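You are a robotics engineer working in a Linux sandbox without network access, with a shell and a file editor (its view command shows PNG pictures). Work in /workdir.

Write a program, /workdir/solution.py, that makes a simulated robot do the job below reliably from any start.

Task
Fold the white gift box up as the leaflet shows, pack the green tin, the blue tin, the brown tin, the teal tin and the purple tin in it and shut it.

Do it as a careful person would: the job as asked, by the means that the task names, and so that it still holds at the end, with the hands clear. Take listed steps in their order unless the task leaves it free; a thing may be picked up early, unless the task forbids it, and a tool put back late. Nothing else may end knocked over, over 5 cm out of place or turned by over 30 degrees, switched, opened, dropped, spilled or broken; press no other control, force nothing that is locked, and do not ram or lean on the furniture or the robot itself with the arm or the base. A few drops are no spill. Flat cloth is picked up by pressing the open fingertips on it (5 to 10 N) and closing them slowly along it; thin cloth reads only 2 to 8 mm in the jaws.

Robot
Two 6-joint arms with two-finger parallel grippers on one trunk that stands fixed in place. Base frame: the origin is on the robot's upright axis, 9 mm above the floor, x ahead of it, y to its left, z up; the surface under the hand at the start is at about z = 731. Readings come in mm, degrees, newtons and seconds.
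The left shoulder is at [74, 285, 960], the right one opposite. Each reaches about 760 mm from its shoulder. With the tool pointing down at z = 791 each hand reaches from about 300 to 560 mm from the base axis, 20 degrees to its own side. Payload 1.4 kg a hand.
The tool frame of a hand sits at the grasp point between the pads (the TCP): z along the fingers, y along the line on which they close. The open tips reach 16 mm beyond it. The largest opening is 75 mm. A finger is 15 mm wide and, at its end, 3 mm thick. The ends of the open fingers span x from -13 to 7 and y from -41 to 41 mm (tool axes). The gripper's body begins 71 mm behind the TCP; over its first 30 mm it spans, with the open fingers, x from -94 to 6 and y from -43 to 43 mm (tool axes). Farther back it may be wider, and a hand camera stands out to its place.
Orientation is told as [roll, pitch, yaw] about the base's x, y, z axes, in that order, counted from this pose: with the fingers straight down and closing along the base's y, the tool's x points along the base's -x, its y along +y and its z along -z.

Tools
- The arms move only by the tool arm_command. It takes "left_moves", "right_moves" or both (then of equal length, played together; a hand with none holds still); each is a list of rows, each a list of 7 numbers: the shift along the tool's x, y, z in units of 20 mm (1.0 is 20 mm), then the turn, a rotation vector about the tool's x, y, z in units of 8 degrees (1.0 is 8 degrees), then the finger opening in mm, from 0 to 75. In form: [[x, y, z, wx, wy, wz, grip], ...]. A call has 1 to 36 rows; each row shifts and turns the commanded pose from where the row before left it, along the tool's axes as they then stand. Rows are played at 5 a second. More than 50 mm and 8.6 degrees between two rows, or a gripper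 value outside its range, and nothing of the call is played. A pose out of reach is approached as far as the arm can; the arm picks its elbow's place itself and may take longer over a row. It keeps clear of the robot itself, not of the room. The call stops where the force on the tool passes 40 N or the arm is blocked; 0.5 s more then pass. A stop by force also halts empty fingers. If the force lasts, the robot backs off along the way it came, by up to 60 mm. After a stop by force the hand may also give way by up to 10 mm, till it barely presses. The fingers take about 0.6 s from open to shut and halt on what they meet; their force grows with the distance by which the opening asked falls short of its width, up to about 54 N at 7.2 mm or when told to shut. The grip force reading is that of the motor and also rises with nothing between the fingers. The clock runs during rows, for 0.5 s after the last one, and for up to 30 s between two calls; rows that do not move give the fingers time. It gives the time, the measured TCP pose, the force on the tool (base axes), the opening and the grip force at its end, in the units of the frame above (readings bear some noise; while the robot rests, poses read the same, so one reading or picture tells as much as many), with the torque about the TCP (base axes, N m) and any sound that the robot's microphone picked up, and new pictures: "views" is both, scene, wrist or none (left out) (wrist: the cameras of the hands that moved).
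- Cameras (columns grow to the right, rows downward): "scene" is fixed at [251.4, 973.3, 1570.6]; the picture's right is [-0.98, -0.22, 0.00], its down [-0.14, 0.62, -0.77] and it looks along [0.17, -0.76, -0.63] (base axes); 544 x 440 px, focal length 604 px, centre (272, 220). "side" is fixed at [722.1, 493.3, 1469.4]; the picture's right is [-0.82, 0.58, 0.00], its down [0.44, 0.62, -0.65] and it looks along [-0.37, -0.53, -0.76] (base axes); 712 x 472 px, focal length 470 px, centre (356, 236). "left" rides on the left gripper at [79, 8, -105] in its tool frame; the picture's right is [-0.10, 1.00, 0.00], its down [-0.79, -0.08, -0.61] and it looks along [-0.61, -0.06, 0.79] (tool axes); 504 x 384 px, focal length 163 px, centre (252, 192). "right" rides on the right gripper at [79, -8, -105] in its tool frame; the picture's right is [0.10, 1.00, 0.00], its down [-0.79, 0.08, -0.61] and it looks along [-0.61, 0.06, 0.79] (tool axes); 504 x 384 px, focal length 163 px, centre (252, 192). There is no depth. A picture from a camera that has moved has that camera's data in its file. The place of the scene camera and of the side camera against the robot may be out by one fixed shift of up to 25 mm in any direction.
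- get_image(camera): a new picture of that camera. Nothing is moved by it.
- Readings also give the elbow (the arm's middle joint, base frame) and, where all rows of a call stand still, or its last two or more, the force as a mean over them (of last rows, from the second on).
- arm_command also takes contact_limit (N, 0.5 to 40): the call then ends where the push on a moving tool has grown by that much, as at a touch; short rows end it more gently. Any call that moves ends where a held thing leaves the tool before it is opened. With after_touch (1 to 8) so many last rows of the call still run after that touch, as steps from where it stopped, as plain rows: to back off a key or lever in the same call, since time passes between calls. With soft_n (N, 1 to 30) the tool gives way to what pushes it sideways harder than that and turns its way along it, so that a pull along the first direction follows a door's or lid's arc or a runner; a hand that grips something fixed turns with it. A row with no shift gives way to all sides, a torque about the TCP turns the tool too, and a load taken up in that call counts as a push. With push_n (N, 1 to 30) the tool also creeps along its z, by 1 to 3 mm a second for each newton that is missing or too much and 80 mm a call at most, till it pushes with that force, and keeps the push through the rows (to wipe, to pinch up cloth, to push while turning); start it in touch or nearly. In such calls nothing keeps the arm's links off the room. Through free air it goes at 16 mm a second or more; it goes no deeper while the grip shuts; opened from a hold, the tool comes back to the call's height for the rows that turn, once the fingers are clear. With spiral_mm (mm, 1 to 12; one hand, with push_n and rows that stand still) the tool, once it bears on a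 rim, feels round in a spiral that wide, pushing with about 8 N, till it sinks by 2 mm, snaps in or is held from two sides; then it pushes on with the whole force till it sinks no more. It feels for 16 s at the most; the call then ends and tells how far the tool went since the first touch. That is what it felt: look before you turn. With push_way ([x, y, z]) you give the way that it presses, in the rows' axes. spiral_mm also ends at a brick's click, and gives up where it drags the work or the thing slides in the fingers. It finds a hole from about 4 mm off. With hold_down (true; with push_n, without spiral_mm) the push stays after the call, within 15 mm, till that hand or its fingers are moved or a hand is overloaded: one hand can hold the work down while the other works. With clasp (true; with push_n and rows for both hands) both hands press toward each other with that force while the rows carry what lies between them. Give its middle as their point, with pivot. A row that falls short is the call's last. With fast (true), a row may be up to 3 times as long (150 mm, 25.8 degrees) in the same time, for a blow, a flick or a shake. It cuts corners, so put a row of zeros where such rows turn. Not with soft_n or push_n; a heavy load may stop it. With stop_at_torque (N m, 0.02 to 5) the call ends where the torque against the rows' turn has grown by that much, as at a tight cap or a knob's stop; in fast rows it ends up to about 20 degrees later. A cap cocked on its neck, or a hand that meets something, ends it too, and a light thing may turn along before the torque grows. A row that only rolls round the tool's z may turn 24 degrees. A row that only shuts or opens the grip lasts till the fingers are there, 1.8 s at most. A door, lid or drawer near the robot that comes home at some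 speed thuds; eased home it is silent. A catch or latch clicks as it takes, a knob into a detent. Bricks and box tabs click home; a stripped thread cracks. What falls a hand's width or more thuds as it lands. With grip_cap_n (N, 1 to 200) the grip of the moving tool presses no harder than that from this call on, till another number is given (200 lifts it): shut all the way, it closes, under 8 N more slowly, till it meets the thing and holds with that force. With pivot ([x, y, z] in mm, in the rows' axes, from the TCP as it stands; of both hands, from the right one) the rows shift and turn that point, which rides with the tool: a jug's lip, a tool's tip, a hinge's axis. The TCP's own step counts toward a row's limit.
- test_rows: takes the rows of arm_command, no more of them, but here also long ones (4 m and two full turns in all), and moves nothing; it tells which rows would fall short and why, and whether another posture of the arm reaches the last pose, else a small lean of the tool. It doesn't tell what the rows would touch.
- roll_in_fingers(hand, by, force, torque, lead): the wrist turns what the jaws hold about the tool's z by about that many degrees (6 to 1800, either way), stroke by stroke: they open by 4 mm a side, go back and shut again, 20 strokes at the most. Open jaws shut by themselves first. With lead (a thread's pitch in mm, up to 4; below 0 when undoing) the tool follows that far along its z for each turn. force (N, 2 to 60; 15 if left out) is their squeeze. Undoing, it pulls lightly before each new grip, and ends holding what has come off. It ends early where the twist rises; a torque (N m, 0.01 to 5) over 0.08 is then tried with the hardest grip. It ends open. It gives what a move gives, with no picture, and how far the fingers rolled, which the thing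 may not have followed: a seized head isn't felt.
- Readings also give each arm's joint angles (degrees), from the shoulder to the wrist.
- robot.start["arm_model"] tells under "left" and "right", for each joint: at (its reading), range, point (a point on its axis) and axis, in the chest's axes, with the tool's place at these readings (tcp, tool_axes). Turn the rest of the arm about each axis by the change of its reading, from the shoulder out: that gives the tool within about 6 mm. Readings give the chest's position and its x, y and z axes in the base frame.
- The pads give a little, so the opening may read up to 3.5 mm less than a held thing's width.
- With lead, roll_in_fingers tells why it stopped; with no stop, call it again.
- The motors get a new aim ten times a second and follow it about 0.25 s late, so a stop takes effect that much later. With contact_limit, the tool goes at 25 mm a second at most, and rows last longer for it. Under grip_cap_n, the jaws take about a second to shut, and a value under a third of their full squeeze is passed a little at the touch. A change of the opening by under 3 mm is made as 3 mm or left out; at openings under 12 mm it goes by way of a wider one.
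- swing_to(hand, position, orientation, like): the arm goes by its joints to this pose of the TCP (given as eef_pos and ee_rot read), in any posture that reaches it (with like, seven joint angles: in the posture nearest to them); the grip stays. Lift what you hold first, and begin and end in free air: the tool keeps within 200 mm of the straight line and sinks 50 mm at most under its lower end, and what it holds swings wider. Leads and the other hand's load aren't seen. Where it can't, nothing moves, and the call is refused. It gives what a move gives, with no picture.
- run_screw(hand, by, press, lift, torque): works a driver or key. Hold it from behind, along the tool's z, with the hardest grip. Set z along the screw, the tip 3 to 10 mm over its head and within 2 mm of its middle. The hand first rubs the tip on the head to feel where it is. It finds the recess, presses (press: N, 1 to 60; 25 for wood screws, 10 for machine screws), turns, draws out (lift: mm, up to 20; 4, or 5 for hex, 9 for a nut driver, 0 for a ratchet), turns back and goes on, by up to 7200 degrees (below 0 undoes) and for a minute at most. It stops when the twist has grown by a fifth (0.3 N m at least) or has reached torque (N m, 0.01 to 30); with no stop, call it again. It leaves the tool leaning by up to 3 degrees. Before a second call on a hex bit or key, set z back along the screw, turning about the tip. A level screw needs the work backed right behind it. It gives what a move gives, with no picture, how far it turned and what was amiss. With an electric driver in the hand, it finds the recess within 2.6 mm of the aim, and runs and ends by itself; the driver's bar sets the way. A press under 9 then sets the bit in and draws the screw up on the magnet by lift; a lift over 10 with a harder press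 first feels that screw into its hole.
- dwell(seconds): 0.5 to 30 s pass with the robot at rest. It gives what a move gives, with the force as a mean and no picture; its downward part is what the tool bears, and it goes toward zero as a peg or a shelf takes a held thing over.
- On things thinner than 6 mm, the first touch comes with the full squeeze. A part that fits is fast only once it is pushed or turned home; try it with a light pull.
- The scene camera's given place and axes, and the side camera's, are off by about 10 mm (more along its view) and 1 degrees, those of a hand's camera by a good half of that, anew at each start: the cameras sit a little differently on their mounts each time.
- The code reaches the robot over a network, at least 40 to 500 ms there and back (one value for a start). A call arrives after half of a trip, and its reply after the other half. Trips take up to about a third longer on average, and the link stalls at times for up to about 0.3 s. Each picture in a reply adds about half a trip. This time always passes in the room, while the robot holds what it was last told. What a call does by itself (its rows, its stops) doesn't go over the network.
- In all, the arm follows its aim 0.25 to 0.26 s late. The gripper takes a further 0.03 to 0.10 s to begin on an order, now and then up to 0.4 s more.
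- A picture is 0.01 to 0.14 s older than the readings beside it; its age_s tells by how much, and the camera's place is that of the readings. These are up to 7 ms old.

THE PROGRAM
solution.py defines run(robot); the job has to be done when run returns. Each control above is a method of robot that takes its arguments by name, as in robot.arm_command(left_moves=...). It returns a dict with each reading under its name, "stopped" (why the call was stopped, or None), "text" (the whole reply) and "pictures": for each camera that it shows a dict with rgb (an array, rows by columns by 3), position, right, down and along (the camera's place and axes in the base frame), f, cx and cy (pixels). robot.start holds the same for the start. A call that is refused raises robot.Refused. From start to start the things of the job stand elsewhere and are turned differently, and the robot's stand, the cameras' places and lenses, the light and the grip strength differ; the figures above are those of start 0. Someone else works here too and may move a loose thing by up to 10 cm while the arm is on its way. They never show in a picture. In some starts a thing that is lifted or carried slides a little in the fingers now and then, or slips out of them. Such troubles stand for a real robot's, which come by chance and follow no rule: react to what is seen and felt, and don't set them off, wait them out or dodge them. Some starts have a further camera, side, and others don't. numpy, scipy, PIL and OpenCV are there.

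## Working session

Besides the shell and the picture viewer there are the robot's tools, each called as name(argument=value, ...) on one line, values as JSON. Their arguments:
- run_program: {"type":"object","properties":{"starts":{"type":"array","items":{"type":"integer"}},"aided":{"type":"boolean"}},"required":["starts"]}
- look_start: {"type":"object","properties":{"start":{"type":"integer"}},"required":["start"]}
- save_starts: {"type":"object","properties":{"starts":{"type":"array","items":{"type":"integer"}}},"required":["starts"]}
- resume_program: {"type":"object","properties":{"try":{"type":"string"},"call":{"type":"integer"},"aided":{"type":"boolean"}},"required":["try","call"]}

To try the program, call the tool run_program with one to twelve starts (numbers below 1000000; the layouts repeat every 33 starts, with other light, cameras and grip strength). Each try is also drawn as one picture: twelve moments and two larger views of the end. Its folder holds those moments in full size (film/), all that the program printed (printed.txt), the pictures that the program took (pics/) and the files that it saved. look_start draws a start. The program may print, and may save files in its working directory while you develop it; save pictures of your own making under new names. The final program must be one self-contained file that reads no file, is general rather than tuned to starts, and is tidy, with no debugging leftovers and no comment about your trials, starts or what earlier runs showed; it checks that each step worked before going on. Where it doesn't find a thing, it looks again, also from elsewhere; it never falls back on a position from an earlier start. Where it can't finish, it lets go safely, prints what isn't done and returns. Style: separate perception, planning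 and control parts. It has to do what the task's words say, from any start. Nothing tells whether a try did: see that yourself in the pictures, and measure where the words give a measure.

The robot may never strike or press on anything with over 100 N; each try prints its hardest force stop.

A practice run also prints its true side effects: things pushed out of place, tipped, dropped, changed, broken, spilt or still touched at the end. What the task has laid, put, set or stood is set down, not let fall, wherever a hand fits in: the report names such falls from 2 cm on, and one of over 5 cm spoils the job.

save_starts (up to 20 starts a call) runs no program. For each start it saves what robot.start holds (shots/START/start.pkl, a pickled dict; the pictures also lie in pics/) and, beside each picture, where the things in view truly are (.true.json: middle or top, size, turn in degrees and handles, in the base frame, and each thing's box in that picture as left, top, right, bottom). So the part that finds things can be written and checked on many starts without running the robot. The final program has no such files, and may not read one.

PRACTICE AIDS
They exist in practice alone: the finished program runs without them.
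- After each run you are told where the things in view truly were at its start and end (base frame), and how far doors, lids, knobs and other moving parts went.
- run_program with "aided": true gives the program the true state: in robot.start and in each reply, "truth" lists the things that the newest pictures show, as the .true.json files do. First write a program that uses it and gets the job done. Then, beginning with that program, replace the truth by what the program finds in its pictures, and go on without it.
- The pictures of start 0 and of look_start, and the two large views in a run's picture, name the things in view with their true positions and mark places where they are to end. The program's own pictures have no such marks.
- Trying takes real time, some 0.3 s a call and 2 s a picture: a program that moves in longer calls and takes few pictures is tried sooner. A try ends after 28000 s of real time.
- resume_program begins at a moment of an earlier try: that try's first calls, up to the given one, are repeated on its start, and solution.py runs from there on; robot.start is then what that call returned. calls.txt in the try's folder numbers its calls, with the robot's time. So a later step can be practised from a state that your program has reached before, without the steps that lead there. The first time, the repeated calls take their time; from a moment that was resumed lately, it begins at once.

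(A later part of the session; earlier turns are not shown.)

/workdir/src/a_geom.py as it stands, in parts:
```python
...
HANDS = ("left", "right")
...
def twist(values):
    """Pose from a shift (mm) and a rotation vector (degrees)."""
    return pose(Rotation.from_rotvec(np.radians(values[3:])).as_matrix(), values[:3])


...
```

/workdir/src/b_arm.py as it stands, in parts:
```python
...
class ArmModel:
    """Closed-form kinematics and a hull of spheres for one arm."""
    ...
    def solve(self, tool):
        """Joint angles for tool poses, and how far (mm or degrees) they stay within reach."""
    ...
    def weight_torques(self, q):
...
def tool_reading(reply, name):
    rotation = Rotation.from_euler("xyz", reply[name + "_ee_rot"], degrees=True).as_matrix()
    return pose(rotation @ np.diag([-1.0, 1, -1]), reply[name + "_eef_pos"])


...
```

```bash
cd /workdir; cat exp/lib1.py exp/lib2.py exp/e16.py mk.sh dev.py; cat dry.py
```

```text
import time,pickle
DRY=False
np.set_printoptions(suppress=True,precision=1,linewidth=200)
TN={'left side':'side-','right side':'side+','left front ear':'front ear-','right front ear':'front ear+','left back ear':'back ear-','right back ear':'back ear+','front wall':'front','wall top':'rim','inner wall':'inner','back wall':'back','lid':'lid','left lid wing':'wing-','right lid wing':'wing+','lid flap':'flap'}
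def f1(v): return '['+' '.join(f'{x:.1f}' for x in v)+']'
def f0(v): return '['+' '.join(f'{x:.0f}' for x in v)+']'
class Spy:
    def __init__(s,robot):
        s.r=robot;s.start=robot.start;s.Refused=robot.Refused;s.n=0;s.calls=[];s.ang={};s.tins=[t['centre'] for t in robot.start.get('truth',[]) if t['name']=='tin'];s.take(robot.start)
    def take(s,r):
        for t in r.get('truth',[]):
            if t['name']=='white gift box':
                s.B=pose(turn(EZ,t['yaw']),[*t['centre'][:2],t['foot_top_z'][0]]); s.bt=f0([*t['centre'],t['yaw'],t['tilt']])
            elif 'now' in t and t['name'][15:] in TN: s.ang[TN[t['name'][15:]]]=t['now']
    def __getattr__(s,k):
        def f(**kw):
            r=getattr(s.r,k)(**kw);s.n+=1;s.take(r);s.calls.append((k,kw,{a:b for a,b in r.items() if a!='pictures'}))
            extra=[l for l in r['text'].split('\n') if not l.startswith(('stops so','left_','right_','time_s','chest','left joints allow','right joints allow','taken'))]
            if extra: print('   !!',s.n,[e[:75] for e in extra if 'so far' not in e])
            return r
        return f
class Dev:
    def __init__(s,robot):
        s.spy=Spy(robot)
        if 'scene' not in robot.start.get('pictures',{}) or 'right' not in robot.start['pictures']:
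            s.spy.start={**robot.start,'pictures':{h:s.spy.get_image(camera=h)['pictures'][h] for h in HANDS}}
        s.rig=Rig(s.spy);s.E=E=s.rig.estimator;B=s.spy.B
        E.reset(E.blocks['place'],[*B[:3,3],azimuth(B[:3,0])],[2,2,2,1])
        s.side={h:0 for h in HANDS};s.views=[];s.shown={};s.B0=B
        if DRY: return
        for k,v in s.spy.ang.items():
            if abs(v)>.5: E.expect_angle(k,v,1.)
        for h in HANDS: E.see_fingers(s.rig.view(h));E.see_box(s.rig.view(h))
    def go(s,tag='',stride=30,sweep=7.5,look=False,cap=None,**paths):
        B=s.E.box()
        for h,p in paths.items():
            m=min(s.rig.arms[h].solve(B@a.tool)[1] for a in (p if isinstance(p,list) else [p]))
            if m<3: print('   MARGIN',h,round(m))
        try: s.rig.play({h:[a.placed(B) for a in (p if isinstance(p,list) else [p])] for h,p in paths.items()},stride,sweep,**({'grip_cap_n':cap} if cap else {}))
        except Trouble as e:
            if 'held thing' not in str(e) and 'force on' not in str(e): raise
        if look: s.look(*paths)
        if tag: s.log(tag,paths)
    def planner(s):
        n=s.B0[:3,:3]@unit(vec(1,0,-.6));o=apply(s.B0,(235,0,0))
        return Planner(s.rig.arms,s.E.box(),s.E.angles(),np.array([[*c,29] for c in s.spy.tins]).reshape(-1,4),lambda p:(o-p)@n)
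    def others(s):
        P=s.planner();return {h:P.spheres(o,s.rig.tool(o),s.rig.gap(o)) for h,o in (HANDS,HANDS[::-1])}
    def travel(s,h,aim):
        t=s.planner().way(h,s.rig.aim[h].tool,aim.tool,max(aim.gap,s.rig.aim[h].gap),s.others()[h])
        s.rig.play({h:[Aim(x,aim.gap) for x in t[2::3]]+[aim]})
    def park(s,*hands):
        for h in hands or HANDS: s.travel(h,Aim(tool_at((330,330 if h=='left' else -330,s.E.box()[2,3]+190),attitude(0)),75))
    def to(s,c,mark,tag='',look=True):
        s.travel(c.hand,mark.aim(c.attitude).placed(s.E.box()))
        if look: s.look(c.hand)
        if tag: s.log(tag,[c.hand])
    def do(s,c,marks,tag='',**kw):
        s.side[c.hand]=np.sign(marks[-1].spot[1])
        s.go(tag,**kw,**{c.hand:[m.aim(c.attitude) for m in marks]})
    def look(s,*hands):
        s.E.expect_shift(*((3,1.5,s.spy.B) if np.linalg.norm((s.E.box()-s.spy.B)[:2,3])>4 or abs(rotation_between(s.E.box(),s.spy.B)[2])>2 else (1.5,.7)))
        for k,v in s.spy.ang.items():
            if abs(v)>.5 or abs(s.E.angles()[k])>.5: s.E.expect_angle(k,v,1.)
        for h in hands if not DRY else []:
            v=s.rig.view(h);st=(s.E.state.copy(),s.E.covariance.copy());q=s.E.see_box(v);s.views.append((s.spy.n,{k:x for k,x in vars(v).items() if k!='grey'},dict(s.spy.ang),st,(s.E.state.copy(),s.E.covariance.copy())))
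            if q<.8: print('   quality',h,round(q,2))
    def log(s,tag,hands):
        Bi=inverse(s.E.box());o=f'{s.spy.n} {tag}'
        for h in hands:
            sp=finger_spot(s.side[h],s.rig.gap(h))
            o+=f' | {h[0]} aim{f0(apply(Bi@s.rig.aim[h].tool,sp))} at{f1(apply(Bi@s.rig.tool(h),sp))} F{f0(Bi[:3,:3]@s.rig.force(h))} M{f0(100*Bi[:3,:3]@s.rig.reply[h+"_wrist_torque"])} g{s.rig.gap(h):.1f}/{s.rig.reply[h+"_grip_force"]:.0f}'
        print(o,s.spy.bt,' '.join(f'{k}={v:.0f}' for k,v in s.spy.ang.items() if abs(v-s.shown.get(k,0))>1.5));s.shown.update({k:v for k,v in s.spy.ang.items() if abs(v-s.shown.get(k,0))>1.5})
def A(p,R,gap,side=0,F=(0,0,0),x=0.,z=16.): return Aim(tool_at(p,R,finger_spot(side,gap,x,z)),gap,F)
def run(robot):
    d=Dev(robot)
    try: exp(d)
    except Exception:
        import traceback; print(' '.join(l.strip() for l in traceback.format_exc().split('\n')[-7:] if '^^' not in l)[-210:])
    pickle.dump((dict(robot.start),d.views),open('views.pkl','wb'))
    pickle.dump((dict(d.spy.start),d.spy.calls),open('calls.pkl','wb'))
    print(' '*3100+'.')
LAY={0:(331,12),1:(359,98),2:(355,39),3:(254,113),4:(376,1),5:(378,47),6:(488,249),7:(283,291),8:(515,-77),9:(447,173),10:(461,123),11:(278,198),12:(357,147),13:(396,85),14:(323,41),15:(464,189),16:(502,-14),17:(397,7),18:(395,252),19:(509,-41),20:(362,14),21:(487,-22),22:(322,139),23:(328,74),24:(386,190),25:(487,22),26:(373,61),27:(392,181),28:(487,117),29:(452,29),30:(332,172),31:(416,241)}
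def layout(d): return min(LAY,key=lambda k:np.linalg.norm(d.spy.B[:2,3]-LAY[k]))
def tell(*cs):
    for c in cs:
        e=Rotation.from_matrix(c.attitude@np.diag([-1.,1,-1])).as_euler('ZXY',degrees=True)
        print('   plan',c.hand,'fpr',f0([e[0],-e[2],e[1]]),'at',f0(c.marks[-1].point),f'cost {c.cost:.2f}',' '.join(f'{k}={v:.0f}' for k,v in c.least.items() if v<25))
def holds(points,angles,gap=60,hands=HANDS,touch=('floor',)):
    att=attitudes(range(-120,121,20),(0,15,30),(0,) if gap else (-30,-15,0,15,30),lambda f,p,r:0)
    return [Option(h,[Mark((*p,3),(5,0,FINGER_END),gap,angles=a) for a in angles],att,touch,p=p) for h in hands for p in points]
def hold(d,c,F):
    m=c.marks[-1]
    d.to(c,Mark(m.point+(0,0,20),m.spot,m.gap))
    d.do(c,[Mark(m.point,m.spot,m.gap)]+[Mark(m.point,m.spot,m.gap,(0,0,-F*k)) for k in (.3,.6,1,1)],'hold',stride=5)
def unhold(d,c):
    m=c.marks[-1]
    d.do(c,[Mark(m.point,m.spot,m.gap),Mark(m.point+(0,0,40),m.spot,m.gap)],'free',stride=8,look=True)
def why(P,options,others=None,n=3):
    out=[]
    for o in options:
        tools=np.array([P.box@m.tools(o.attitudes) for m in o.marks])
        G=[P.clearances(o.hand,t,m.gap,m.angles,o.touching,(others or {}).get(o.hand,())) for m,t in zip(o.marks,tools)]
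        L={k:np.min([g[k] for g in G],0) for k in G[0]};c=P.strain(L)+o.costs;i=c.argmin()
        out.append(SimpleNamespace(hand=o.hand,attitude=o.attitudes[i],cost=c[i],marks=o.marks,least={f'{k}@{np.argmin([g[k][i] for g in G])}':v[i] for k,v in L.items()}))
    tell(*sorted(out,key=lambda c:c.cost)[:n])
def snap(d,*cams):
    for cam in cams if not DRY else []: d.rig.view(cam)
def lever(name,along,L,d,th,P=0,T=0,slack=0,up=0,both=0):
    pn=PANELS[name];o=np.cross(EZ,pn.axis);H=pn.hinge+along*pn.axis;R=turn(pn.axis,th)
    I=H-d*o+1.5*EZ;O=H+R@((L+slack)*o-1.5*EZ);j=O-I;mid=(I+O)/2
    psi=np.degrees(np.arctan2(j[2],j@o));fo=T*(R@EZ)*(0,0,1)-both*EZ
    return Mark(mid+up*EZ,(-1,0,FINGER_END),np.linalg.norm(j),-P*EZ+fo,turn(pn.axis,psi),{name:th},np.cross(j/2,fo+P*EZ)/1000)

def try_lever(d,name,L,d0,P,T,alongs=(0,),ths=(6,13,20,27,34,41),close=3.1,both=4,hands=HANDS):
    o=np.cross(EZ,PANELS[name].axis)
    opts=[Option(h,[lever(name,a,L,dd,th) for dd,th in ((d0,0),(3,ths[-1]))],attitudes([azimuth(o)+90,azimuth(o)-90],(0,),(0,)),list(PANELS),a=a) for h in hands for a in alongs]
    c=d.planner().best(opts,d.others());print('--',name,c.hand,d0,P,T,ths,close)
    F=lambda *a,**k:lever(name,c.a,L,*a,**k)
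    d.to(c,F(d0,0,slack=6,up=20))
    d.do(c,[F(d0,0,slack=6)]+[F(d0,0,5,both=5,slack=6)]*2+[F(d0,0,P-both,both=both,slack=6)]*2+[F(d0,0,P-both,both=both,slack=2.9),F(d0,0,P-both,both=both,slack=-.2)]+[F(d0-3.3,0,P-both,both=both)]*2,'in',stride=4)
    ms=[];dd=d0-3.3
    for th in ths:
        dd=max(dd-close,-2);ms.append(F(dd,th,P,T*min(1,th/8)))
    d.do(c,ms,'up',stride=20,sweep=8.5)
    d.do(c,[F(dd+4,th,slack=8),F(dd+4,th,slack=8,up=40)],'off',stride=8,look=True)
    return d.spy.ang.get(name,0)>3

def fold(name,along,L,d,psi,th,P=0,T=0,slack=0,up=0):
    pn=PANELS[name];o=np.cross(EZ,pn.axis);H=pn.hinge+along*pn.axis;R=turn(pn.axis,th);S=turn(pn.axis,psi);j=S@o
    I=H-d*o+1.5*EZ;O=H+R@(L*o-1.5*EZ);g=min(75,(O-I)@j+slack);mid=I+j*g/2
    fo=T*(R@EZ);fi=-P*EZ-fo*(1,1,0)
    return Mark(mid+up*EZ,(-1,0,FINGER_END),g,fi+fo,S,{name:th},(np.cross(O-mid,fo)+np.cross(I-mid,fi))/1000)
def psi_for(L,d,th0,th,most):
    x,z=d+L*np.cos(np.radians(th)),L*np.sin(np.radians(th))
    return float(np.clip(np.degrees(np.arctan2(z,x)-np.arcsin(min(1,L*np.sin(np.radians(th0))/np.hypot(x,z)))),0,most))
def try_fold(d,name,L,goal,wait=0,most=38,alongs=(-30,0,30),hands=HANDS):
    o=np.cross(EZ,PANELS[name].axis);th0=d.spy.ang.get(name,20);dd=min(28,69-L*np.cos(np.radians(th0)))
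    ths=np.linspace(th0,goal,int((goal-th0)/8)+2)[1:];ps=[max(psi_for(L,dd,th0,th,most),th-82) for th in ths]
    opts=[Option(h,[fold(name,a,L,dd,p,th) for p,th in ((0,th0),(ps[-1],goal))],attitudes([azimuth(o)+90,azimuth(o)-90],(0,),(0,)),list(PANELS),a=a) for h in hands for a in alongs]
    c=d.planner().best(opts,d.others())
    F=lambda *a,**k:fold(name,c.a,L,dd,*a,**k)
    d.to(c,F(0,th0,slack=8,up=50))
    d.do(c,[F(0,th0,slack=8),F(0,th0,12,slack=8),F(0,th0,22,slack=4)]+late([F(0,th0,22)]+[F(p,th,22,6) for p,th in zip(ps,ths)]),f'to{goal}',stride=14,sweep=8.5)
    if wait: d.rig.reply=d.rig.robot.dwell(seconds=wait);d.log('wait',[c.hand])
    d.do(c,[F(p,th,20,0,slack=6) for p,th in zip(ps[::-1],ths[::-1])]+[F(0,th0,slack=10),F(0,th0,slack=10,up=50)],'off',stride=10,look=True)

def late(marks):
    import copy
    out=[copy.copy(m) for m in marks+marks[-1:]]
    for m,b in zip(out[1:],marks): m.gap=b.gap
    return out
def pick(d,name,marks,alongs=(-30,0,30)):
    o=np.cross(EZ,PANELS[name].axis)
    return d.planner().best([Option(h,marks(a),attitudes([azimuth(o)+90,azimuth(o)-90],(0,),(0,)),list(PANELS),a=a) for h in HANDS for a in alongs],d.others())
def flick(d,name,L=43.5,d0=16,P=27,T=3,both=3,S=2):
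    c=pick(d,name,lambda a:[lever(name,a,L,dd,th) for dd,th in ((d0,0),(3,41))])
    F=lambda *a,**k:lever(name,c.a,L,*a,**k)
    d.to(c,F(d0,0,slack=3,up=15))
    ms=[F(d0,0,slack=3,up=5),F(d0,0,slack=3),F(d0,0,5,both=5,slack=3),F(d0,0,14,both=4,slack=3)]+[F(d0,0,P-both,both=both,slack=3)]*2+[F(d0-3.1*k,0,P-both,both=both) for k in range(2)]
    ms+=[F(d0-3.1*k,th,P-2,T) for k,th in ((2,9),(3,17),(4,25),(5,33),(5,41))]
    for m in ms[5:]: m.force=m.force-S*np.cross(EZ,PANELS[name].axis)
    d.do(c,ms,'flick',stride=20,sweep=8.5)
    d.do(c,[F(4,41,slack=8),F(4,41,slack=8,up=40)],'off',stride=12,look=True)
def turn_up(d,name,roll,L=43.5,wait=0):
    th0=d.spy.ang.get(name,20)
    c=pick(d,name,lambda a:[fold(name,a,L,1,p,th0+p) for p in (0,roll)])
    F=lambda *a,**k:fold(name,c.a,L,*a,**k)
    d.to(c,F(6,0,th0,slack=6,up=50))
    ps=np.linspace(0,roll,int(roll/8)+2)[1:]
    d.do(c,[F(6,0,th0,slack=6,up=12),F(6,0,th0,slack=6),F(6,0,th0,8,slack=6),F(6,0,th0,12),F(1,0,th0,14),F(-2.5,0,th0,20)]+[F(-2.5,p,th0+p,20,5) for p in ps],'turn',stride=20,sweep=8.5)
    d.do(c,[F(-2.5,p,th0+p,10) for p in ps[::-1][:4]]+[F(4,ps[-4],th0+ps[-4],slack=10),F(4,ps[-4],th0+ps[-4],slack=10,up=50)],'off',stride=20,sweep=8.5,look=True)
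def pinch(name,along,th,r=18,gap=3,P=0,M=0,back=0):
    pn=PANELS[name];o=np.cross(EZ,pn.axis);R=turn(pn.axis,th)
    return Mark(pn.hinge+along*pn.axis+R@o*(r+back),(-1,0,FINGER_END),gap,-P*EZ,turn(pn.axis,th-90),{name:th},M*pn.axis,gap<=3)
def overfold(d,name,goal,wait=0):
    c=pick(d,name,lambda a:[pinch(name,a,th) for th in (90,goal)]);th0=d.spy.ang.get(name,60)
    F=lambda *a,**k:pinch(name,c.a,*a,**k);G=lambda *a,**k:fold(name,c.a,43.5,*a,**k)
    if th0<90:
        d.to(c,G(8,0,th0,slack=8,up=55));ms=[G(6,0,th0,slack=8,up=10),G(3,0,th0,slack=8,up=5)]+[G(1,0,t,up=u) for t,u in zip(np.linspace(th0,90,4),(4,7,10,13))]
    else:
        d.to(c,F(th0,gap=25,back=45));ms=[F(th0,gap=25)]
    ts=np.linspace(max(90,th0),goal,8)
    d.do(c,ms+[F(ts[0],r=16,P=5)]*2+[F(t,r=16,P=5,M=.25) for t in ts],'over',stride=14)
    if wait: d.rig.reply=d.rig.robot.dwell(seconds=wait);d.log('wait',[c.hand])
    d.do(c,[F(max(90,goal-40),r=16,P=3)],'back')
    d.do(c,[F(max(90,goal-40),r=16,gap=20),F(max(90,goal-40),gap=60,back=45)],'off',stride=14,look=True)

def exp(d):
    d.park();rng=np.random.default_rng(0)
    for h,s in (('left',1),('right',-1)):
      for k in range(14):
        while 1:
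            T=tool_at((rng.uniform(250,520),s*rng.uniform(-30,350),d.E.box()[2,3]+rng.uniform(70,130)),attitude(-s*rng.uniform(-20,110),rng.uniform(-20,40),rng.uniform(-45,45)))
            Ts=np.array([pose(None,v)@T for v in np.r_[np.eye(3),-np.eye(3)]*35])
            if min(np.min(v) for v in d.planner().clearances(h,Ts,40,others=d.others()[h]).values())>3: break
        d.travel(h,Aim(T,40))
        for j in range(5):
            v=unit(rng.normal(size=3))*rng.choice([8,30]) if j>1 else (0,0,30-60*j)
            d.rig.play({h:[Aim(pose(None,v)@T@twist(np.r_[0,0,0,rng.normal(size=3)*2*(j>2)]),40),Aim(T,40)]},stride=rng.choice([6,12,30]))
            if j==1: d.rig.reply=d.rig.robot.dwell(seconds=1)
      d.park(h)
cd /workdir; cat src/[a-f]_*.py exp/lib1.py exp/lib2.py exp/$1.py > solution.py
import pickle,sys,glob,json,time
for f in sorted(glob.glob('/workdir/src/*.py')): exec(compile(open(f).read(),f,'exec'))
np.set_printoptions(suppress=True,precision=1,linewidth=200)
def draw_last(E,k=2):
    v,hid,o,fits=E.last
    I=cv2.resize(v.rgb[...,::-1],None,fx=k,fy=k,interpolation=cv2.INTER_CUBIC)
    for p,f,c in zip(o.pixels,fits,o.on_card):
        cv2.circle(I,tuple(int(round(x)) for x in (p+.5)*k-.5),1,((255,200,0) if c else (0,255,0)) if f else ((255,0,255) if c else (0,0,255)),-1)
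    return I
def grid(ims,cols,out='/workdir/v/m.png'):
    h=max(i.shape[0] for i in ims);w=max(i.shape[1] for i in ims)
    W=np.zeros((h*-(-len(ims)//cols),w*cols,3),np.uint8)
    for k,i in enumerate(ims): W[k//cols*h:k//cols*h+i.shape[0],k%cols*w:k%cols*w+i.shape[1]]=i
    cv2.imwrite(out,W)
def draw_hull(pic,arms,tools,gaps,k=1.5):
    I=cv2.resize(np.asarray(pic['rgb'])[...,::-1],None,fx=k,fy=k);I=(255*(I/255.)**.6).astype(np.uint8);C=inverse(camera_pose(pic))
    for h in tools:
        c,r=arms[h].hull(tools[h],gaps[h]);c=apply(C,c)
        for p,rr in list(zip(c,r))[28:]:
            if p[2]>50: cv2.circle(I,(int(k*(pic['cx']+pic['f']*p[0]/p[2])),int(k*(pic['cy']+pic['f']*p[1]/p[2]))),int(k*pic['f']*rr/p[2]),(0,255,0) if h=='left' else (0,0,255),1)
    return I
import sys,pickle,json,glob,time,os
src=open('/workdir/solution.py').read();exec(compile(src,'solution.py','exec'));DRY=True
class Fake:
    Refused=RuntimeError
    def __init__(s,n):
        s.start=pickle.load(open(f'/workdir/shots/{n}/start.pkl','rb'))
        s.start['truth']=json.load(open(glob.glob(f'/workdir/shots/{n}/pics/*side.true.json')[0]))['things']
        s.r={k:v for k,v in s.start.items() if k!='pictures'};s.r.update(text='time_s',stopped=None)
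    def arm_command(s,**kw):
        s.r=dict(s.r)
        for h in HANDS:
            T=tool_reading(s.r,h)
            for row in kw.get(h+'_moves',[]):
                T=T@twist(np.r_[np.multiply(row[:3],20),np.multiply(row[3:6],8)]);s.r[h+'_finger_gap']=row[6]
            s.r[h+'_eef_pos']=T[:3,3];s.r[h+'_ee_rot']=Rotation.from_matrix(T[:3,:3]@np.diag([-1.,1,-1])).as_euler('xyz',degrees=True)
        return s.r
    def dwell(s,**k): return s.r
    get_image=dwell
os.chdir('/tmp')
if '-q' in sys.argv: Dev.log=lambda *a:None
for n in [a for a in sys.argv[1:] if a[0]!='-']:
    t=time.time();print('== dry',n);exp(Dev(Fake(int(n))));print('time',round(time.time()-t,1))
```

View /workdir/start0/pics/000_side.png

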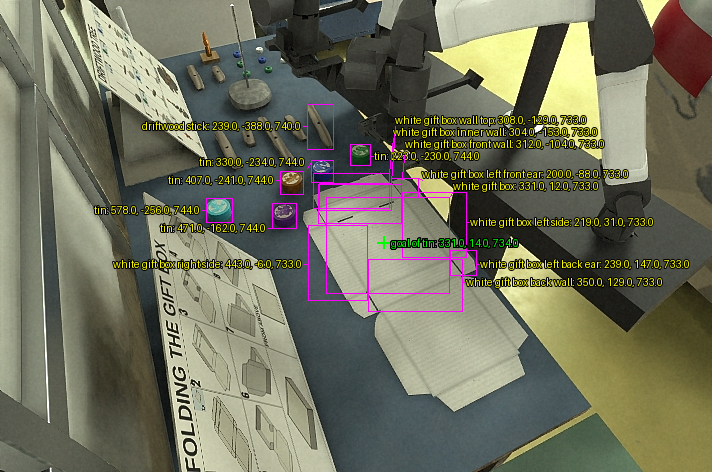

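```bash
cd /workdir; cat > /tmp/an1.py <<'E'
exec(open('/workdir/dev.py').read())
def load(run):
    st,calls=pickle.load(open(f'/workdir/runs/{run}/calls.pkl','rb'))
    arms={h:ArmModel(h,st) for h in HANDS}
    C={h:tool_reading(st,h) for h in HANDS};out=[]
    for k,kw,r in calls:
        for h in HANDS:
            rows=kw.get(h+'_moves')
            if rows is None: continue
            path=[C[h]]
            for row in rows:
                C[h]=C[h]@twist(np.r_[np.multiply(row[:3],20),np.multiply(row[3:6],8)]);path.append(C[h])
            qc=arms[h].solve(np.array(path))[0];q=arms[h].solve(tool_reading(r,h))[0]
            out.append(dict(h=h,qc=qc,q=q,qr=np.array(r[h+'_joint angles'])[ArmModel.JOINTS],w=arms[h].weight_torques(q),F=r[h+'_contact_force'],dp=tool_reading(r,h)[:3,3]-C[h][:3,3],t=r['time_s']))
    return out
if __name__=='__main__':
  np.set_printoptions(precision=2)
  for run in ('030_start2',):
    o=load(run)
    for x in o[:34]:
        print(x['h'][0],len(x['qc'])-1,'last',x['qc'][-1]-x['qc'][-2],'err',x['q']-x['qc'][-1],'dp',x['dp'].round(0),x['F'])
E
python3 /tmp/an1.py
```

```text
l 11 last [-2.95 -0.18  0.94 -0.8   0.04 -2.94] err [ 0.19  0.02 -0.32  0.63  0.26  0.17] dp [-1. -0.  2.] [2.5, -0.3, 0.8]
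r 6 last [0. 0. 0. 0. 0. 0.] err [-0.13  0.13  0.39 -0.35  0.17  0.09] dp [-1. -1. -2.] [1.5, 0.3, 0.6]
l 21 last [ 2.96  2.23 -2.08 -1.66  1.38  2.42] err [ 0.01 -0.08  0.28  0.25 -0.36 -0.09] dp [-2.  1. -1.] [-3.7, 4.7, -0.6]
l 10 last [ 0.    0.26  0.93 -1.19  0.   -0.  ] err [ 0.05 -0.55  0.36 -0.15 -0.26  0.01] dp [-1. -1.  3.] [-0.2, -0.4, 0.7]
l 10 last [-0.   -0.29 -0.88  1.17  0.   -0.  ] err [ 0.12  0.46  0.41 -0.29 -0.08 -0.05] dp [-2.  0. -6.] [0.3, -0.1, -0.6]
l 2 last [-0.58 -2.15  1.73  0.42 -0.29 -0.7 ] err [ 0.14  0.63 -0.45 -0.18  0.15  0.27] dp [ 1. -2. -3.] [3.9, -5.4, 0.1]
l 4 last [-0.04  0.64 -0.6  -0.39 -0.63  0.66] err [ 0.35 -0.19 -0.25  0.45  0.49 -0.14] dp [-1. -1.  3.] [-0.7, 1.5, 0.7]
l 6 last [ 0.31 -1.66  4.38 -2.49  0.62  0.1 ] err [-0.14  0.78 -0.63  0.07 -0.41 -0.14] dp [ 1. -1. -4.] [3.0, -3.0, 0.6]
l 19 last [-2.32 -1.31  2.99  1.25 -3.66 -7.76] err [ 0.5   0.28 -0.52 -0.23  0.11  0.59] dp [ 2. -2. -0.] [-0.6, -0.2, -1.1]
l 6 last [ 0.    1.18  0.88 -2.05  0.    0.  ] err [ 0.08 -0.69 -0.01  0.25  0.13 -0.18] dp [ 1. -0.  3.] [0.2, 0.2, 2.0]
l 10 last [ 0.   -0.74 -0.48  1.22  0.    0.  ] err [ 0.08  0.35  0.52 -0.43  0.12 -0.01] dp [-2.  0. -3.] [-0.6, -0.4, -0.6]
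l 10 last [-0.4  -0.1  -1.19  1.51  0.22 -0.44] err [ 0.17  0.72 -0.01 -0.06 -0.31  0.04] dp [-2. -1. -3.] [-1.2, -0.3, -0.3]
l 10 last [ 0.6  -0.57  1.4  -1.25 -0.46  1.1 ] err [ 0.17  0.42 -0.46  0.34  0.49  0.01] dp [ 0.  1. -1.] [2.2, 0.7, -0.6]
l 2 last [ 4.27 -2.8  -3.14 -0.04 -1.83  9.9 ] err [-0.4   0.89  0.04 -0.03  0.25 -0.3 ] dp [-1.  3. -4.] [2.9, -0.4, -1.2]
l 11 last [ 0.01 -1.03  1.49 -2.47  0.76  0.23] err [ 0.3   0.4  -0.33  0.29 -0.15  0.06] dp [ 0. -2. -1.] [3.6, 0.5, -0.6]
l 2 last [ -0.     7.9    4.56 -11.33   0.     0.  ] err [ 0.31 -0.18  0.32 -0.16  0.02  0.03] dp [-1. -2. -0.] [0.4, 0.0, 2.5]
l 2 last [-0.   -9.93 -3.53 12.3  -0.    0.  ] err [ 0.52  1.03  0.58 -1.45  0.37  0.22] dp [-1. -2. -5.] [-0.6, 0.9, -2.7]
l 2 last [ 0.34  3.68 -0.51 -3.16  0.3   0.31] err [ 0.23  0.07  0.54 -0.84  0.13  0.09] dp [-1. -1. -1.] [-3.1, -0.4, 0.3]
l 2 last [ 4.64 -1.61  2.47 -2.92  6.47  2.47] err [-0.34  0.49 -0.13 -0.17 -0.46 -0.16] dp [ 1.  1. -1.] [1.8, -0.1, 0.6]
l 4 last [-3.42 -0.88  1.58 -0.5  -2.26 -2.27] err [ 0.25  0.26 -0.14  0.1  -0.06  0.19] dp [-0. -2. -1.] [3.0, -1.7, -0.5]
l 23 last [-0.12  1.04 -1.49  0.74 -0.5   2.35] err [ 0.35 -0.09  0.02 -0.11  0.08 -0.43] dp [-0. -2.  1.] [1.4, 0.1, 0.4]
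l 2 last [-0.    4.07  3.5  -6.48 -0.   -0.  ] err [ 0.09 -0.4  -0.58  0.62  0.09 -0.19] dp [ 2. -0.  5.] [0.5, -0.9, 2.4]
l 2 last [ 0.   -4.64 -2.74  6.28  0.   -0.  ] err [ 0.14  1.49 -0.7  -0.13 -0.09 -0.14] dp [ 1. -1. -7.] [-2.4, -0.3, -1.7]
l 6 last [ 0.11 -0.73  2.87 -2.15  0.08  0.12] err [-0.15  0.64 -0.23  0.12 -0.25 -0.2 ] dp [-0.  1. -4.] [2.6, 0.5, 0.7]
l 12 last [ 0.58 -0.11  0.84 -0.8   0.41 -0.16] err [-0.05  0.52 -0.43  0.26 -0.21  0.34] dp [ 0. -0. -2.] [-2.2, -0.6, -0.2]
l 2 last [-0.81  2.45 -2.65  2.83 -0.79 -2.78] err [ 0.17 -0.49  0.72 -0.75  0.02  0.37] dp [-1. -1.  1.] [-2.5, -0.3, -0.3]
l 13 last [-0.18 -2.62  2.93  2.62  2.09 -3.46] err [ 0.25  0.35 -0.51  0.03 -0.02  0.48] dp [ 2. -1.  0.] [3.9, -0.7, -1.0]
l 2 last [-0.    4.79  4.69 -8.37  0.    0.  ] err [ 0.22 -1.51  0.91  0.14 -0.18  0.14] dp [-4. -1.  2.] [1.8, -0.6, 0.5]
l 10 last [ 0.   -0.92 -0.7   1.61  0.    0.  ] err [ 0.1   0.38  0.1  -0.14 -0.11  0.03] dp [-1. -1. -2.] [-1.1, -0.9, -0.6]
l 4 last [ 0.61  0.76 -0.67 -0.56  0.1   0.61] err [ 0.06 -0.05  0.26  0.12 -0.03 -0.12] dp [-2. -0. -1.] [-0.8, 1.1, 0.0]
l 4 last [-1.3  -2.45 -1.24  4.8  -1.76 -1.55] err [ 0.18  0.19  0.52 -0.42  0.3   0.12] dp [-2.  0. -2.] [-3.6, -1.2, -1.3]
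l 4 last [ 1.94  2.6  -3.4   0.84  0.85  3.31] err [-0.18 -0.7   0.57 -0.32 -0.33 -0.44] dp [-1.  0.  1.] [-1.8, 1.4, -0.6]
l 15 last [ 0.02  0.97 -1.5   0.73  0.49  0.24] err [-0.06 -0.22 -0.18  0.11 -0.32 -0.48] dp [ 1. -0.  2.] [-3.2, 0.4, -0.7]
l 2 last [ 0.    2.18  5.28 -6.39  0.    0.  ] err [ 0.11 -0.2  -0.55  0.13 -0.   -0.02] dp [ 3. -1.  3.] [-0.1, 0.1, 1.5]
```

```bash
cd /workdir; cat > /tmp/an2.py <<'E'
import sys;sys.path.insert(0,'/tmp')
from an1 import *
np.set_printoptions(precision=3)
for run in ('030_start2','030_start8'):
  o=load(run)
  for h in HANDS:
    X=[x for x in o if x['h']==h];print(run,h)
    lag=np.zeros(6);L=[]
    for x in X:
        for d in np.diff(x['qc'],axis=0): lag=np.clip(lag+d/.3,-1,1)
        L.append(lag.copy())
    L=np.array(L);E=np.array([x['q']-x['qc'][-1] for x in X]);V=np.array([x['qc'][-1]-x['qc'][-2] for x in X]);W=np.array([x['w'] for x in X])
    for j in range(6):
        A=np.c_[L[:,j],V[:,j],np.ones(len(X)),W[:,j]-W[:,j].mean()];c=np.linalg.lstsq(A,E[:,j],rcond=None)[0];r=E[:,j]-A@c
        slow=np.abs(V).max(1)<2
        print('  j',j+1,c,'sd %.2f -> %.2f slow %.2f'%(E[:,j].std(),r.std(),r[slow].std()),'W %.1f'%W[:,j].mean())
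  st,calls=pickle.load(open(f'/workdir/runs/{run}/calls.pkl','rb'))
  print([max(np.abs(np.subtract(r[h+'_eef_pos'],calls[i-1][2][h+'_eef_pos'])).max() for h in HANDS).round(1) for i,(k,kw,r) in enumerate(calls) if k=='dwell'])
E
python3 /tmp/an2.py
```

```text
030_start2 left
  j 1 [-0.132 -0.058  0.162  0.   ] sd 0.25 -> 0.18 slow 0.17 W 0.0
  j 2 [-0.289 -0.063  0.187  0.041] sd 0.52 -> 0.31 slow 0.24 W 8.2
  j 3 [-0.107 -0.015 -0.008 -0.066] sd 0.45 -> 0.43 slow 0.34 W 4.4
  j 4 [-0.19   0.002 -0.121 -0.081] sd 0.40 -> 0.36 slow 0.29 W 0.0
  j 5 [-0.122 -0.033  0.015  0.12 ] sd 0.23 -> 0.17 slow 0.16 W 0.0
  j 6 [-0.163 -0.035  0.141  0.   ] sd 0.31 -> 0.24 slow 0.27 W 0.0
030_start2 right
  j 1 [-0.028 -0.101 -0.244  0.   ] sd 0.22 -> 0.18 slow 0.16 W 0.0
  j 2 [-0.367 -0.025 -0.16  -0.003] sd 0.50 -> 0.29 slow 0.28 W 7.9
  j 3 [-0.219 -0.003  0.289  0.43 ] sd 0.48 -> 0.39 slow 0.32 W 5.0
  j 4 [-0.091 -0.026 -0.113 -0.289] sd 0.41 -> 0.37 slow 0.31 W 0.6
  j 5 [-0.14  -0.034 -0.075  0.248] sd 0.24 -> 0.15 slow 0.16 W 0.0
  j 6 [-0.115 -0.053 -0.256  0.   ] sd 0.29 -> 0.23 slow 0.22 W 0.0
[np.float64(0.1), np.float64(0.0), np.float64(1.0), np.float64(1.4), np.float64(0.1), np.float64(1.7), np.float64(1.0), np.float64(0.1), np.float64(0.5), np.float64(0.8), np.float64(0.1), np.float64(0.1), np.float64(0.2), np.float64(0.1), np.float64(0.3), np.float64(0.2), np.float64(0.2), np.float64(0.2), np.float64(0.4), np.float64(0.1), np.float64(0.1), np.float64(0.4), np.float64(0.2), np.float64(0.5), np.float64(0.3), np.float64(0.1), np.float64(0.1), np.float64(0.8)]
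030_start8 left
  j 1 [-0.115 -0.05  -0.005  0.   ] sd 0.19 -> 0.12 slow 0.11 W 0.0
  j 2 [-0.325 -0.024 -0.02  -0.044] sd 0.46 -> 0.24 slow 0.25 W 8.2
  j 3 [-0.199 -0.044  0.314  0.132] sd 0.43 -> 0.30 slow 0.32 W 4.4
  j 4 [-0.285  0.009 -0.243 -0.134] sd 0.40 -> 0.31 slow 0.26 W 0.1
  j 5 [-0.184 -0.045 -0.031 -0.038] sd 0.26 -> 0.15 slow 0.17 W 0.0
  j 6 [-0.068 -0.039 -0.02   0.   ] sd 0.23 -> 0.19 slow 0.19 W 0.0
030_start8 right
  j 1 [-0.11  -0.038 -0.036  0.   ] sd 0.21 -> 0.16 slow 0.15 W 0.0
  j 2 [-0.32  -0.045  0.045  0.023] sd 0.45 -> 0.23 slow 0.19 W 8.0
  j 3 [-0.262 -0.012  0.132  0.019] sd 0.39 -> 0.27 slow 0.23 W 4.8
  j 4 [-0.236 -0.018 -0.108 -0.073] sd 0.36 -> 0.23 slow 0.18 W 0.6
  j 5 [-0.157 -0.055 -0.049  0.144] sd 0.26 -> 0.15 slow 0.14 W 0.0
  j 6 [-0.111 -0.062 -0.092  0.   ] sd 0.26 -> 0.18 slow 0.17 W 0.0
[np.float64(0.2), np.float64(0.0), np.float64(0.5), np.float64(0.3), np.float64(0.3), np.float64(0.3), np.float64(1.4), np.float64(0.1), np.float64(0.2), np.float64(0.1), np.float64(0.0), np.float64(0.6), np.float64(0.5), np.float64(0.7), np.float64(0.0), np.float64(1.2), np.float64(0.9), np.float64(0.3), np.float64(0.5), np.float64(0.3), np.float64(0.1), np.float64(0.1), np.float64(0.4), np.float64(0.8), np.float64(0.5), np.float64(0.2), np.float64(0.3), np.float64(0.2)]
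```

```bash
cd /workdir; for i in 2 3 4 5 6 7; do echo "## e$i"; cat exp/e$i.py | cut -c1-210; done | head -150
```

```text
## e2
import pickle
def run(robot):
    d=Dev(robot); d.B=np.eye(4)
    M={h:ArmModel(h,robot.start) for h in HANDS}
    rng=np.random.default_rng(int(d.Bt[0,3]))
    z0=d.Bt[2,3]
    park={'left':tool_at([270,400,930],attitude(0)),'right':tool_at([270,-400,930],attitude(0))}
    data=[]
    d.go('park',**park,step=40)
    tins=np.array([t['centre'] for t in d.r['truth'] if t['name']=='tin'])
    def ok(h,T):
        q,m=M[h].solve(T); c,r=M[h].hull(T,75)
        return m>8 and (c[:,2]-r).min()>z0+16 and (c[:,0]+r).max()<d.Bt[0,3]+185 and (c[:50,0]-r[:50]).min()>150 and (np.linalg.norm(c[:,None]-tins,axis=-1)-r[:,None]).min()>45
    for h in HANDS:
        for k in range(20):
            for it in range(5000):
                p=apply(d.Bt,[rng.uniform(-130,130),rng.uniform(-160,330 if h=='left' else 150),rng.uniform(20,130)])
                T=tool_at(p,attitude(azimuth(p-M[h].base)+rng.uniform(-100,100),rng.uniform(-25,30),rng.uniform(-35,35)))
                if ok(h,T) and all(ok(h,blend(d.cmd[h],T,t)) for t in np.linspace(.1,1,10)): break
            else: continue
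            d.go('c',**{h:(T,[75,75,30,0][k%4])},step=40,ang=8.4)
            d.go('c',**{h:T},views='wrist')
            data.append(dict(hand=h,cmd=T,reply=dict(d.r),B=d.Bt))
        d.go('park',**{h:[pose(None,[0,0,50])@d.cmd[h],park[h]]},step=40,ang=8.4)
    pickle.dump(dict(start=dict(robot.start),data=data),open('cal.pkl','wb'))
## e3
def exp(d):
    rig=d.rig;out=[]
    d.go('park',left=A([-40,330,170],attitude(0),75),right=A([-40,-330,170],attitude(0),75))
    for h,lst in (('left',[([-30,70],attitude(-50,30),0),([40,0],attitude(-40,0,30),0),([-30,200],attitude(20,10,-20),0),([0,50],attitude(-90,0,0),75)]),('right',[([0,0],attitude(50,30),0),([0,-50],attitude(60,
        for p,R,g in lst:
            d.go('',**{h:A([*p,50],R,g)})
            d.go('over',look=True,**{h:A([*p,15],R,g)},stride=12);rig.settle(h);d.log('settled',[h])
            for F in (2,8,16,8,0):
                d.go(f'press{F}',look=F in(2,16),stride=4,**{h:[A([*p,4],R,g,F=(0,0,-F))]*3})
                q=rig.joints(h);qc=rig.arms[h].solve(rig.commanded[h])[0]
                T=inverse(d.E.box())@rig.tool(h)
                print('      dq',f1(qc-q),'tau',np.round(rig.arms[h].torques(q,apply(rig.tool(h),(0,0,16)),-rig.force(h)),2).tolist(),'corners z',f1([apply(T,(x,s*(g/2+1.8),16))[2] for s in(1,-1) for x in(6.3,-
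            d.go('',**{h:A([*p,50],R,g)})
        d.go('',**{h:A([-40,330 if h=='left' else -330,170],attitude(0),75)})
## e4
def exp(d):
    rig=d.rig
    pitch,roll,N={13:(15,12,10),17:(20,25,8)}[layout(d)]
    print('variant',pitch,roll)
    d.park()
    RH=attitude(-50,25)
    d.go('',left=A([40,80,50],RH,0));d.go('',look=True,left=A([40,80,15],RH,0,x=6.3),stride=12)
    d.go('hold',stride=4,left=[A([40,80,4],RH,0,x=6.3,F=(0,0,-20))]*3)
    R=attitude(90,pitch,-roll);g=30;d.side['right']=1
    x=6.3 if pitch else 0
    Y=-20
    def F(r,th,n=0,off=1.5,up=0):
        u=vec(-np.cos(np.radians(th)),0,np.sin(np.radians(th)));w=vec(-u[2],0,u[0])
        return A(vec(-91.5,Y,1.5)+r*u+off*w,R,g,side=1,F=(n,0,up),x=x,z=17)
    d.go('',right=A([-145,Y,60],R,g,side=1,x=x),look=True)
    for N in (N,N+5):
        g=65
        d.go('over',right=[A([-145,Y,30],R,g,side=1,x=x),A([-145,Y,12],R,g,side=1,x=x)],look=True,stride=12)
        d.go('down',right=[F(52,0)]+[F(52,0,up=-4)]*2,stride=4)
        d.go(f'in{N}',right=[F(43.5,0,N,up=-3)]*3,stride=3)
        d.go('unload',right=[F(43.5,0,N,up=1)]*2,stride=3)
        for th,k in ((8,1),(16,1),(25,.9),(35,.7),(50,.4)):
            d.go(f't{th}',right=[F(43.5,th,N*k,up=1)],stride=3,look=th==35)
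        if d.spy.ang['side-']>20: break
    for th in (60,50,40,30,20,60,90,80,70,60,50,40,90):
        d.go(f'th{th}',right=[F(35,th,0,1.5)],stride=4,look=th in(90,130))
    R=attitude(90,pitch,0)
    for th in (90,110,120,130,110,90,80,70,60,50):
        d.go(f'th{th}',right=[F(33,th,0,1.5)],stride=4,look=th in(130,))
    rig.robot.dwell(seconds=20);d.log('wait',['right'])
## e5
def exp(d):
    d.park();Planner.ARMS_APART=35
    roll,N=5,6
    def lift(Y,side,r,th,n=0,up=0,h=0):
        u=vec(-np.cos(np.radians(th)),0,np.sin(np.radians(th)));g=50
        return Mark(vec(91.5,Y,h)+r*u,finger_spot(side,g),g,-n*u+(0,0,up),turn(EY,-min(th,5)))
    opts=[Option(h,[lift(Y,s,227,th) for th in (0,20,35)],attitudes([90*s],(0,),[-s*roll]),list(PANELS),Y=Y,s=s) for h,s in (('left',-1),('right',1)) for Y in (0,20,40)]
    hs=[Option(h,[Mark((116,y,3),(5,0,FINGER_END),0)],attitudes(range(-120,121,20),(20,35),(-20,-10,0,10,20)),list(PANELS)) for h in HANDS for y in (0,20)]
    c,hc=d.planner().best_pair(opts,hs);tell(c,hc)
    hold(d,hc,16)
    F=lambda *a,**k:lift(c.Y,c.s,*a,**k)
    d.to(c,F(234,0,h=20),'over')
    d.do(c,[F(233,0)]+[F(233,0,up=-3)]*2,'down',stride=4)
    d.do(c,[F(225,0,0,up=-3)]+[F(225,0,N,up=-4)]*2,'in',stride=3)
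    for th in (2,5,10,15,20,25,30,35):
        d.do(c,[F(224,th,N,up=0)],f't{th}',stride=8)
    unhold(d,hc)
    d.do(c,[F(250,35)],'off')
    for k in range(3): d.rig.robot.dwell(seconds=10);d.log('wait',[])
    d.rig.view('side')
## e6
def exp(d):
    rig=d.rig;rng=np.random.default_rng(1);out=[]
    d.park();z0=d.E.box()[2,3]
    def probe(h,T,dirn,gap,kind,step=6):
        here=rig.commanded[h];up=T.copy();up[2,3]=max(T[2,3],z0+150)
        Ts=[up]+[pose(None,dirn*step*k)@T for k in range(34)];rows=[]
        for there in Ts:
            rows.append([*(apply(inverse(here),there[:3,3])/20).tolist(),*(rotation_between(here,there)/8).tolist(),gap]);here=there
        try: t=rig.robot.r.test_rows(**{h+'_moves':rows})['text']
        except Exception as e: t='ERR '+str(e)
        o=[x for x in HANDS if x!=h][0]
        out.append((kind,h,Ts,gap,t,tool_reading(rig.reply,o),rig.gap(o)))
    n=0
    while n<220:
        h=HANDS[n%2];s=1 if h=='left' else -1
        R=attitude(-s*rng.uniform(-40,150),rng.uniform(-25,45),rng.uniform(-55,55))
        T=tool_at((330,s*rng.uniform(-130,330),z0+rng.choice([0,20,60,120,200])),R)
        if rig.arms[h].solve(T)[1]<3 or rig.arms[h].solve(pose(None,(-120,0,0))@T)[1]<3: continue
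        probe(h,T,-EX,float(rng.choice([0,75])),'body');n+=1
    for p,R in (((380,60),attitude(-60,20)),((330,0),attitude(-100,0,20)),((430,40),attitude(0,30,-20))):
        d.travel('left',Aim(tool_at((*p,z0+30),R),30))
        n=0
        while n<50:
            R=attitude(rng.uniform(-40,150),rng.uniform(-25,45),rng.uniform(-45,45));u=heading(rng.uniform(30,150))
            T=tool_at(vec(*p,z0+rng.choice([10,50,130]))-270*u,R)
            if rig.arms['right'].solve(T)[1]<3 or rig.arms['right'].solve(pose(None,200*u)@T)[1]<3: continue
            probe('right',T,u,float(rng.choice([0,75])),'arm',8);n+=1
    pickle.dump(out,open('probes.pkl','wb'))
    for o in out[:3]+out[-3:]: print(o[4][:600])
## e7
def lever(name,along,L,d,th,P=0,T=0,slack=0,up=0,both=0):
    pn=PANELS[name];o=np.cross(EZ,pn.axis);H=pn.hinge+along*pn.axis;R=turn(pn.axis,th)
    I=H-d*o+1.5*EZ;O=H+R@((L+slack)*o-1.5*EZ);j=O-I;mid=(I+O)/2
    psi=np.degrees(np.arctan2(j[2],j@o));fo=T*(R@EZ)*(0,0,1)-both*EZ
    return Mark(mid+up*EZ,(-1,0,FINGER_END),np.linalg.norm(j),-P*EZ+fo,turn(pn.axis,psi),{name:th},np.cross(j/2,fo+P*EZ)/1000)
def try_lever(d,name,L,d0,P,T,alongs=(0,),ths=(3,6,10,15,20,30,40)):
    o=np.cross(EZ,PANELS[name].axis)
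    opts=[Option(h,[lever(name,a,L,dd,th) for dd,th in ((d0,0),(3,ths[-1]))],attitudes([azimuth(o)+90,azimuth(o)-90],(0,),(0,)),list(PANELS),a=a) for h in HANDS for a in alongs]
    c=d.planner().best(opts,d.others());tell(c)
    F=lambda *a,**k:lever(name,c.a,L,*a,**k)
    d.to(c,F(d0,0,slack=6,up=20),'over')
    d.do(c,[F(d0,0,slack=6)]+[F(d0,0,5,both=5,slack=6)]*2,'down',stride=4)
    d.do(c,[F(d0,0,P,both=4,slack=6)]*2+[F(d0,0,P,both=4,slack=2.9),F(d0,0,P,both=4,slack=-.2)]+[F(d0-3.3,0,P,both=4)]*2,'in',stride=4)
    dd=d0-3.3
    for th in ths:
        dd=max(dd-3.1,0)
        d.do(c,[F(dd,th,P,T*min(1,th/8))]*2,f't{th}',stride=4,sweep=3)
    snap(d,'side',c.hand)
    d.do(c,[F(dd+4,th,slack=8),F(dd+4,th,slack=8,up=40)],'off',stride=8,look=True)
    d.park(c.hand)
def exp(d):
    d.park()
    try_lever(d,'side-',43.5,24,26,4,(-30,0,30))
    try_lever(d,'inner',40.7,24,26,4,(0,))
    d.rig.robot.dwell(seconds=20);d.log('wait',[])
```

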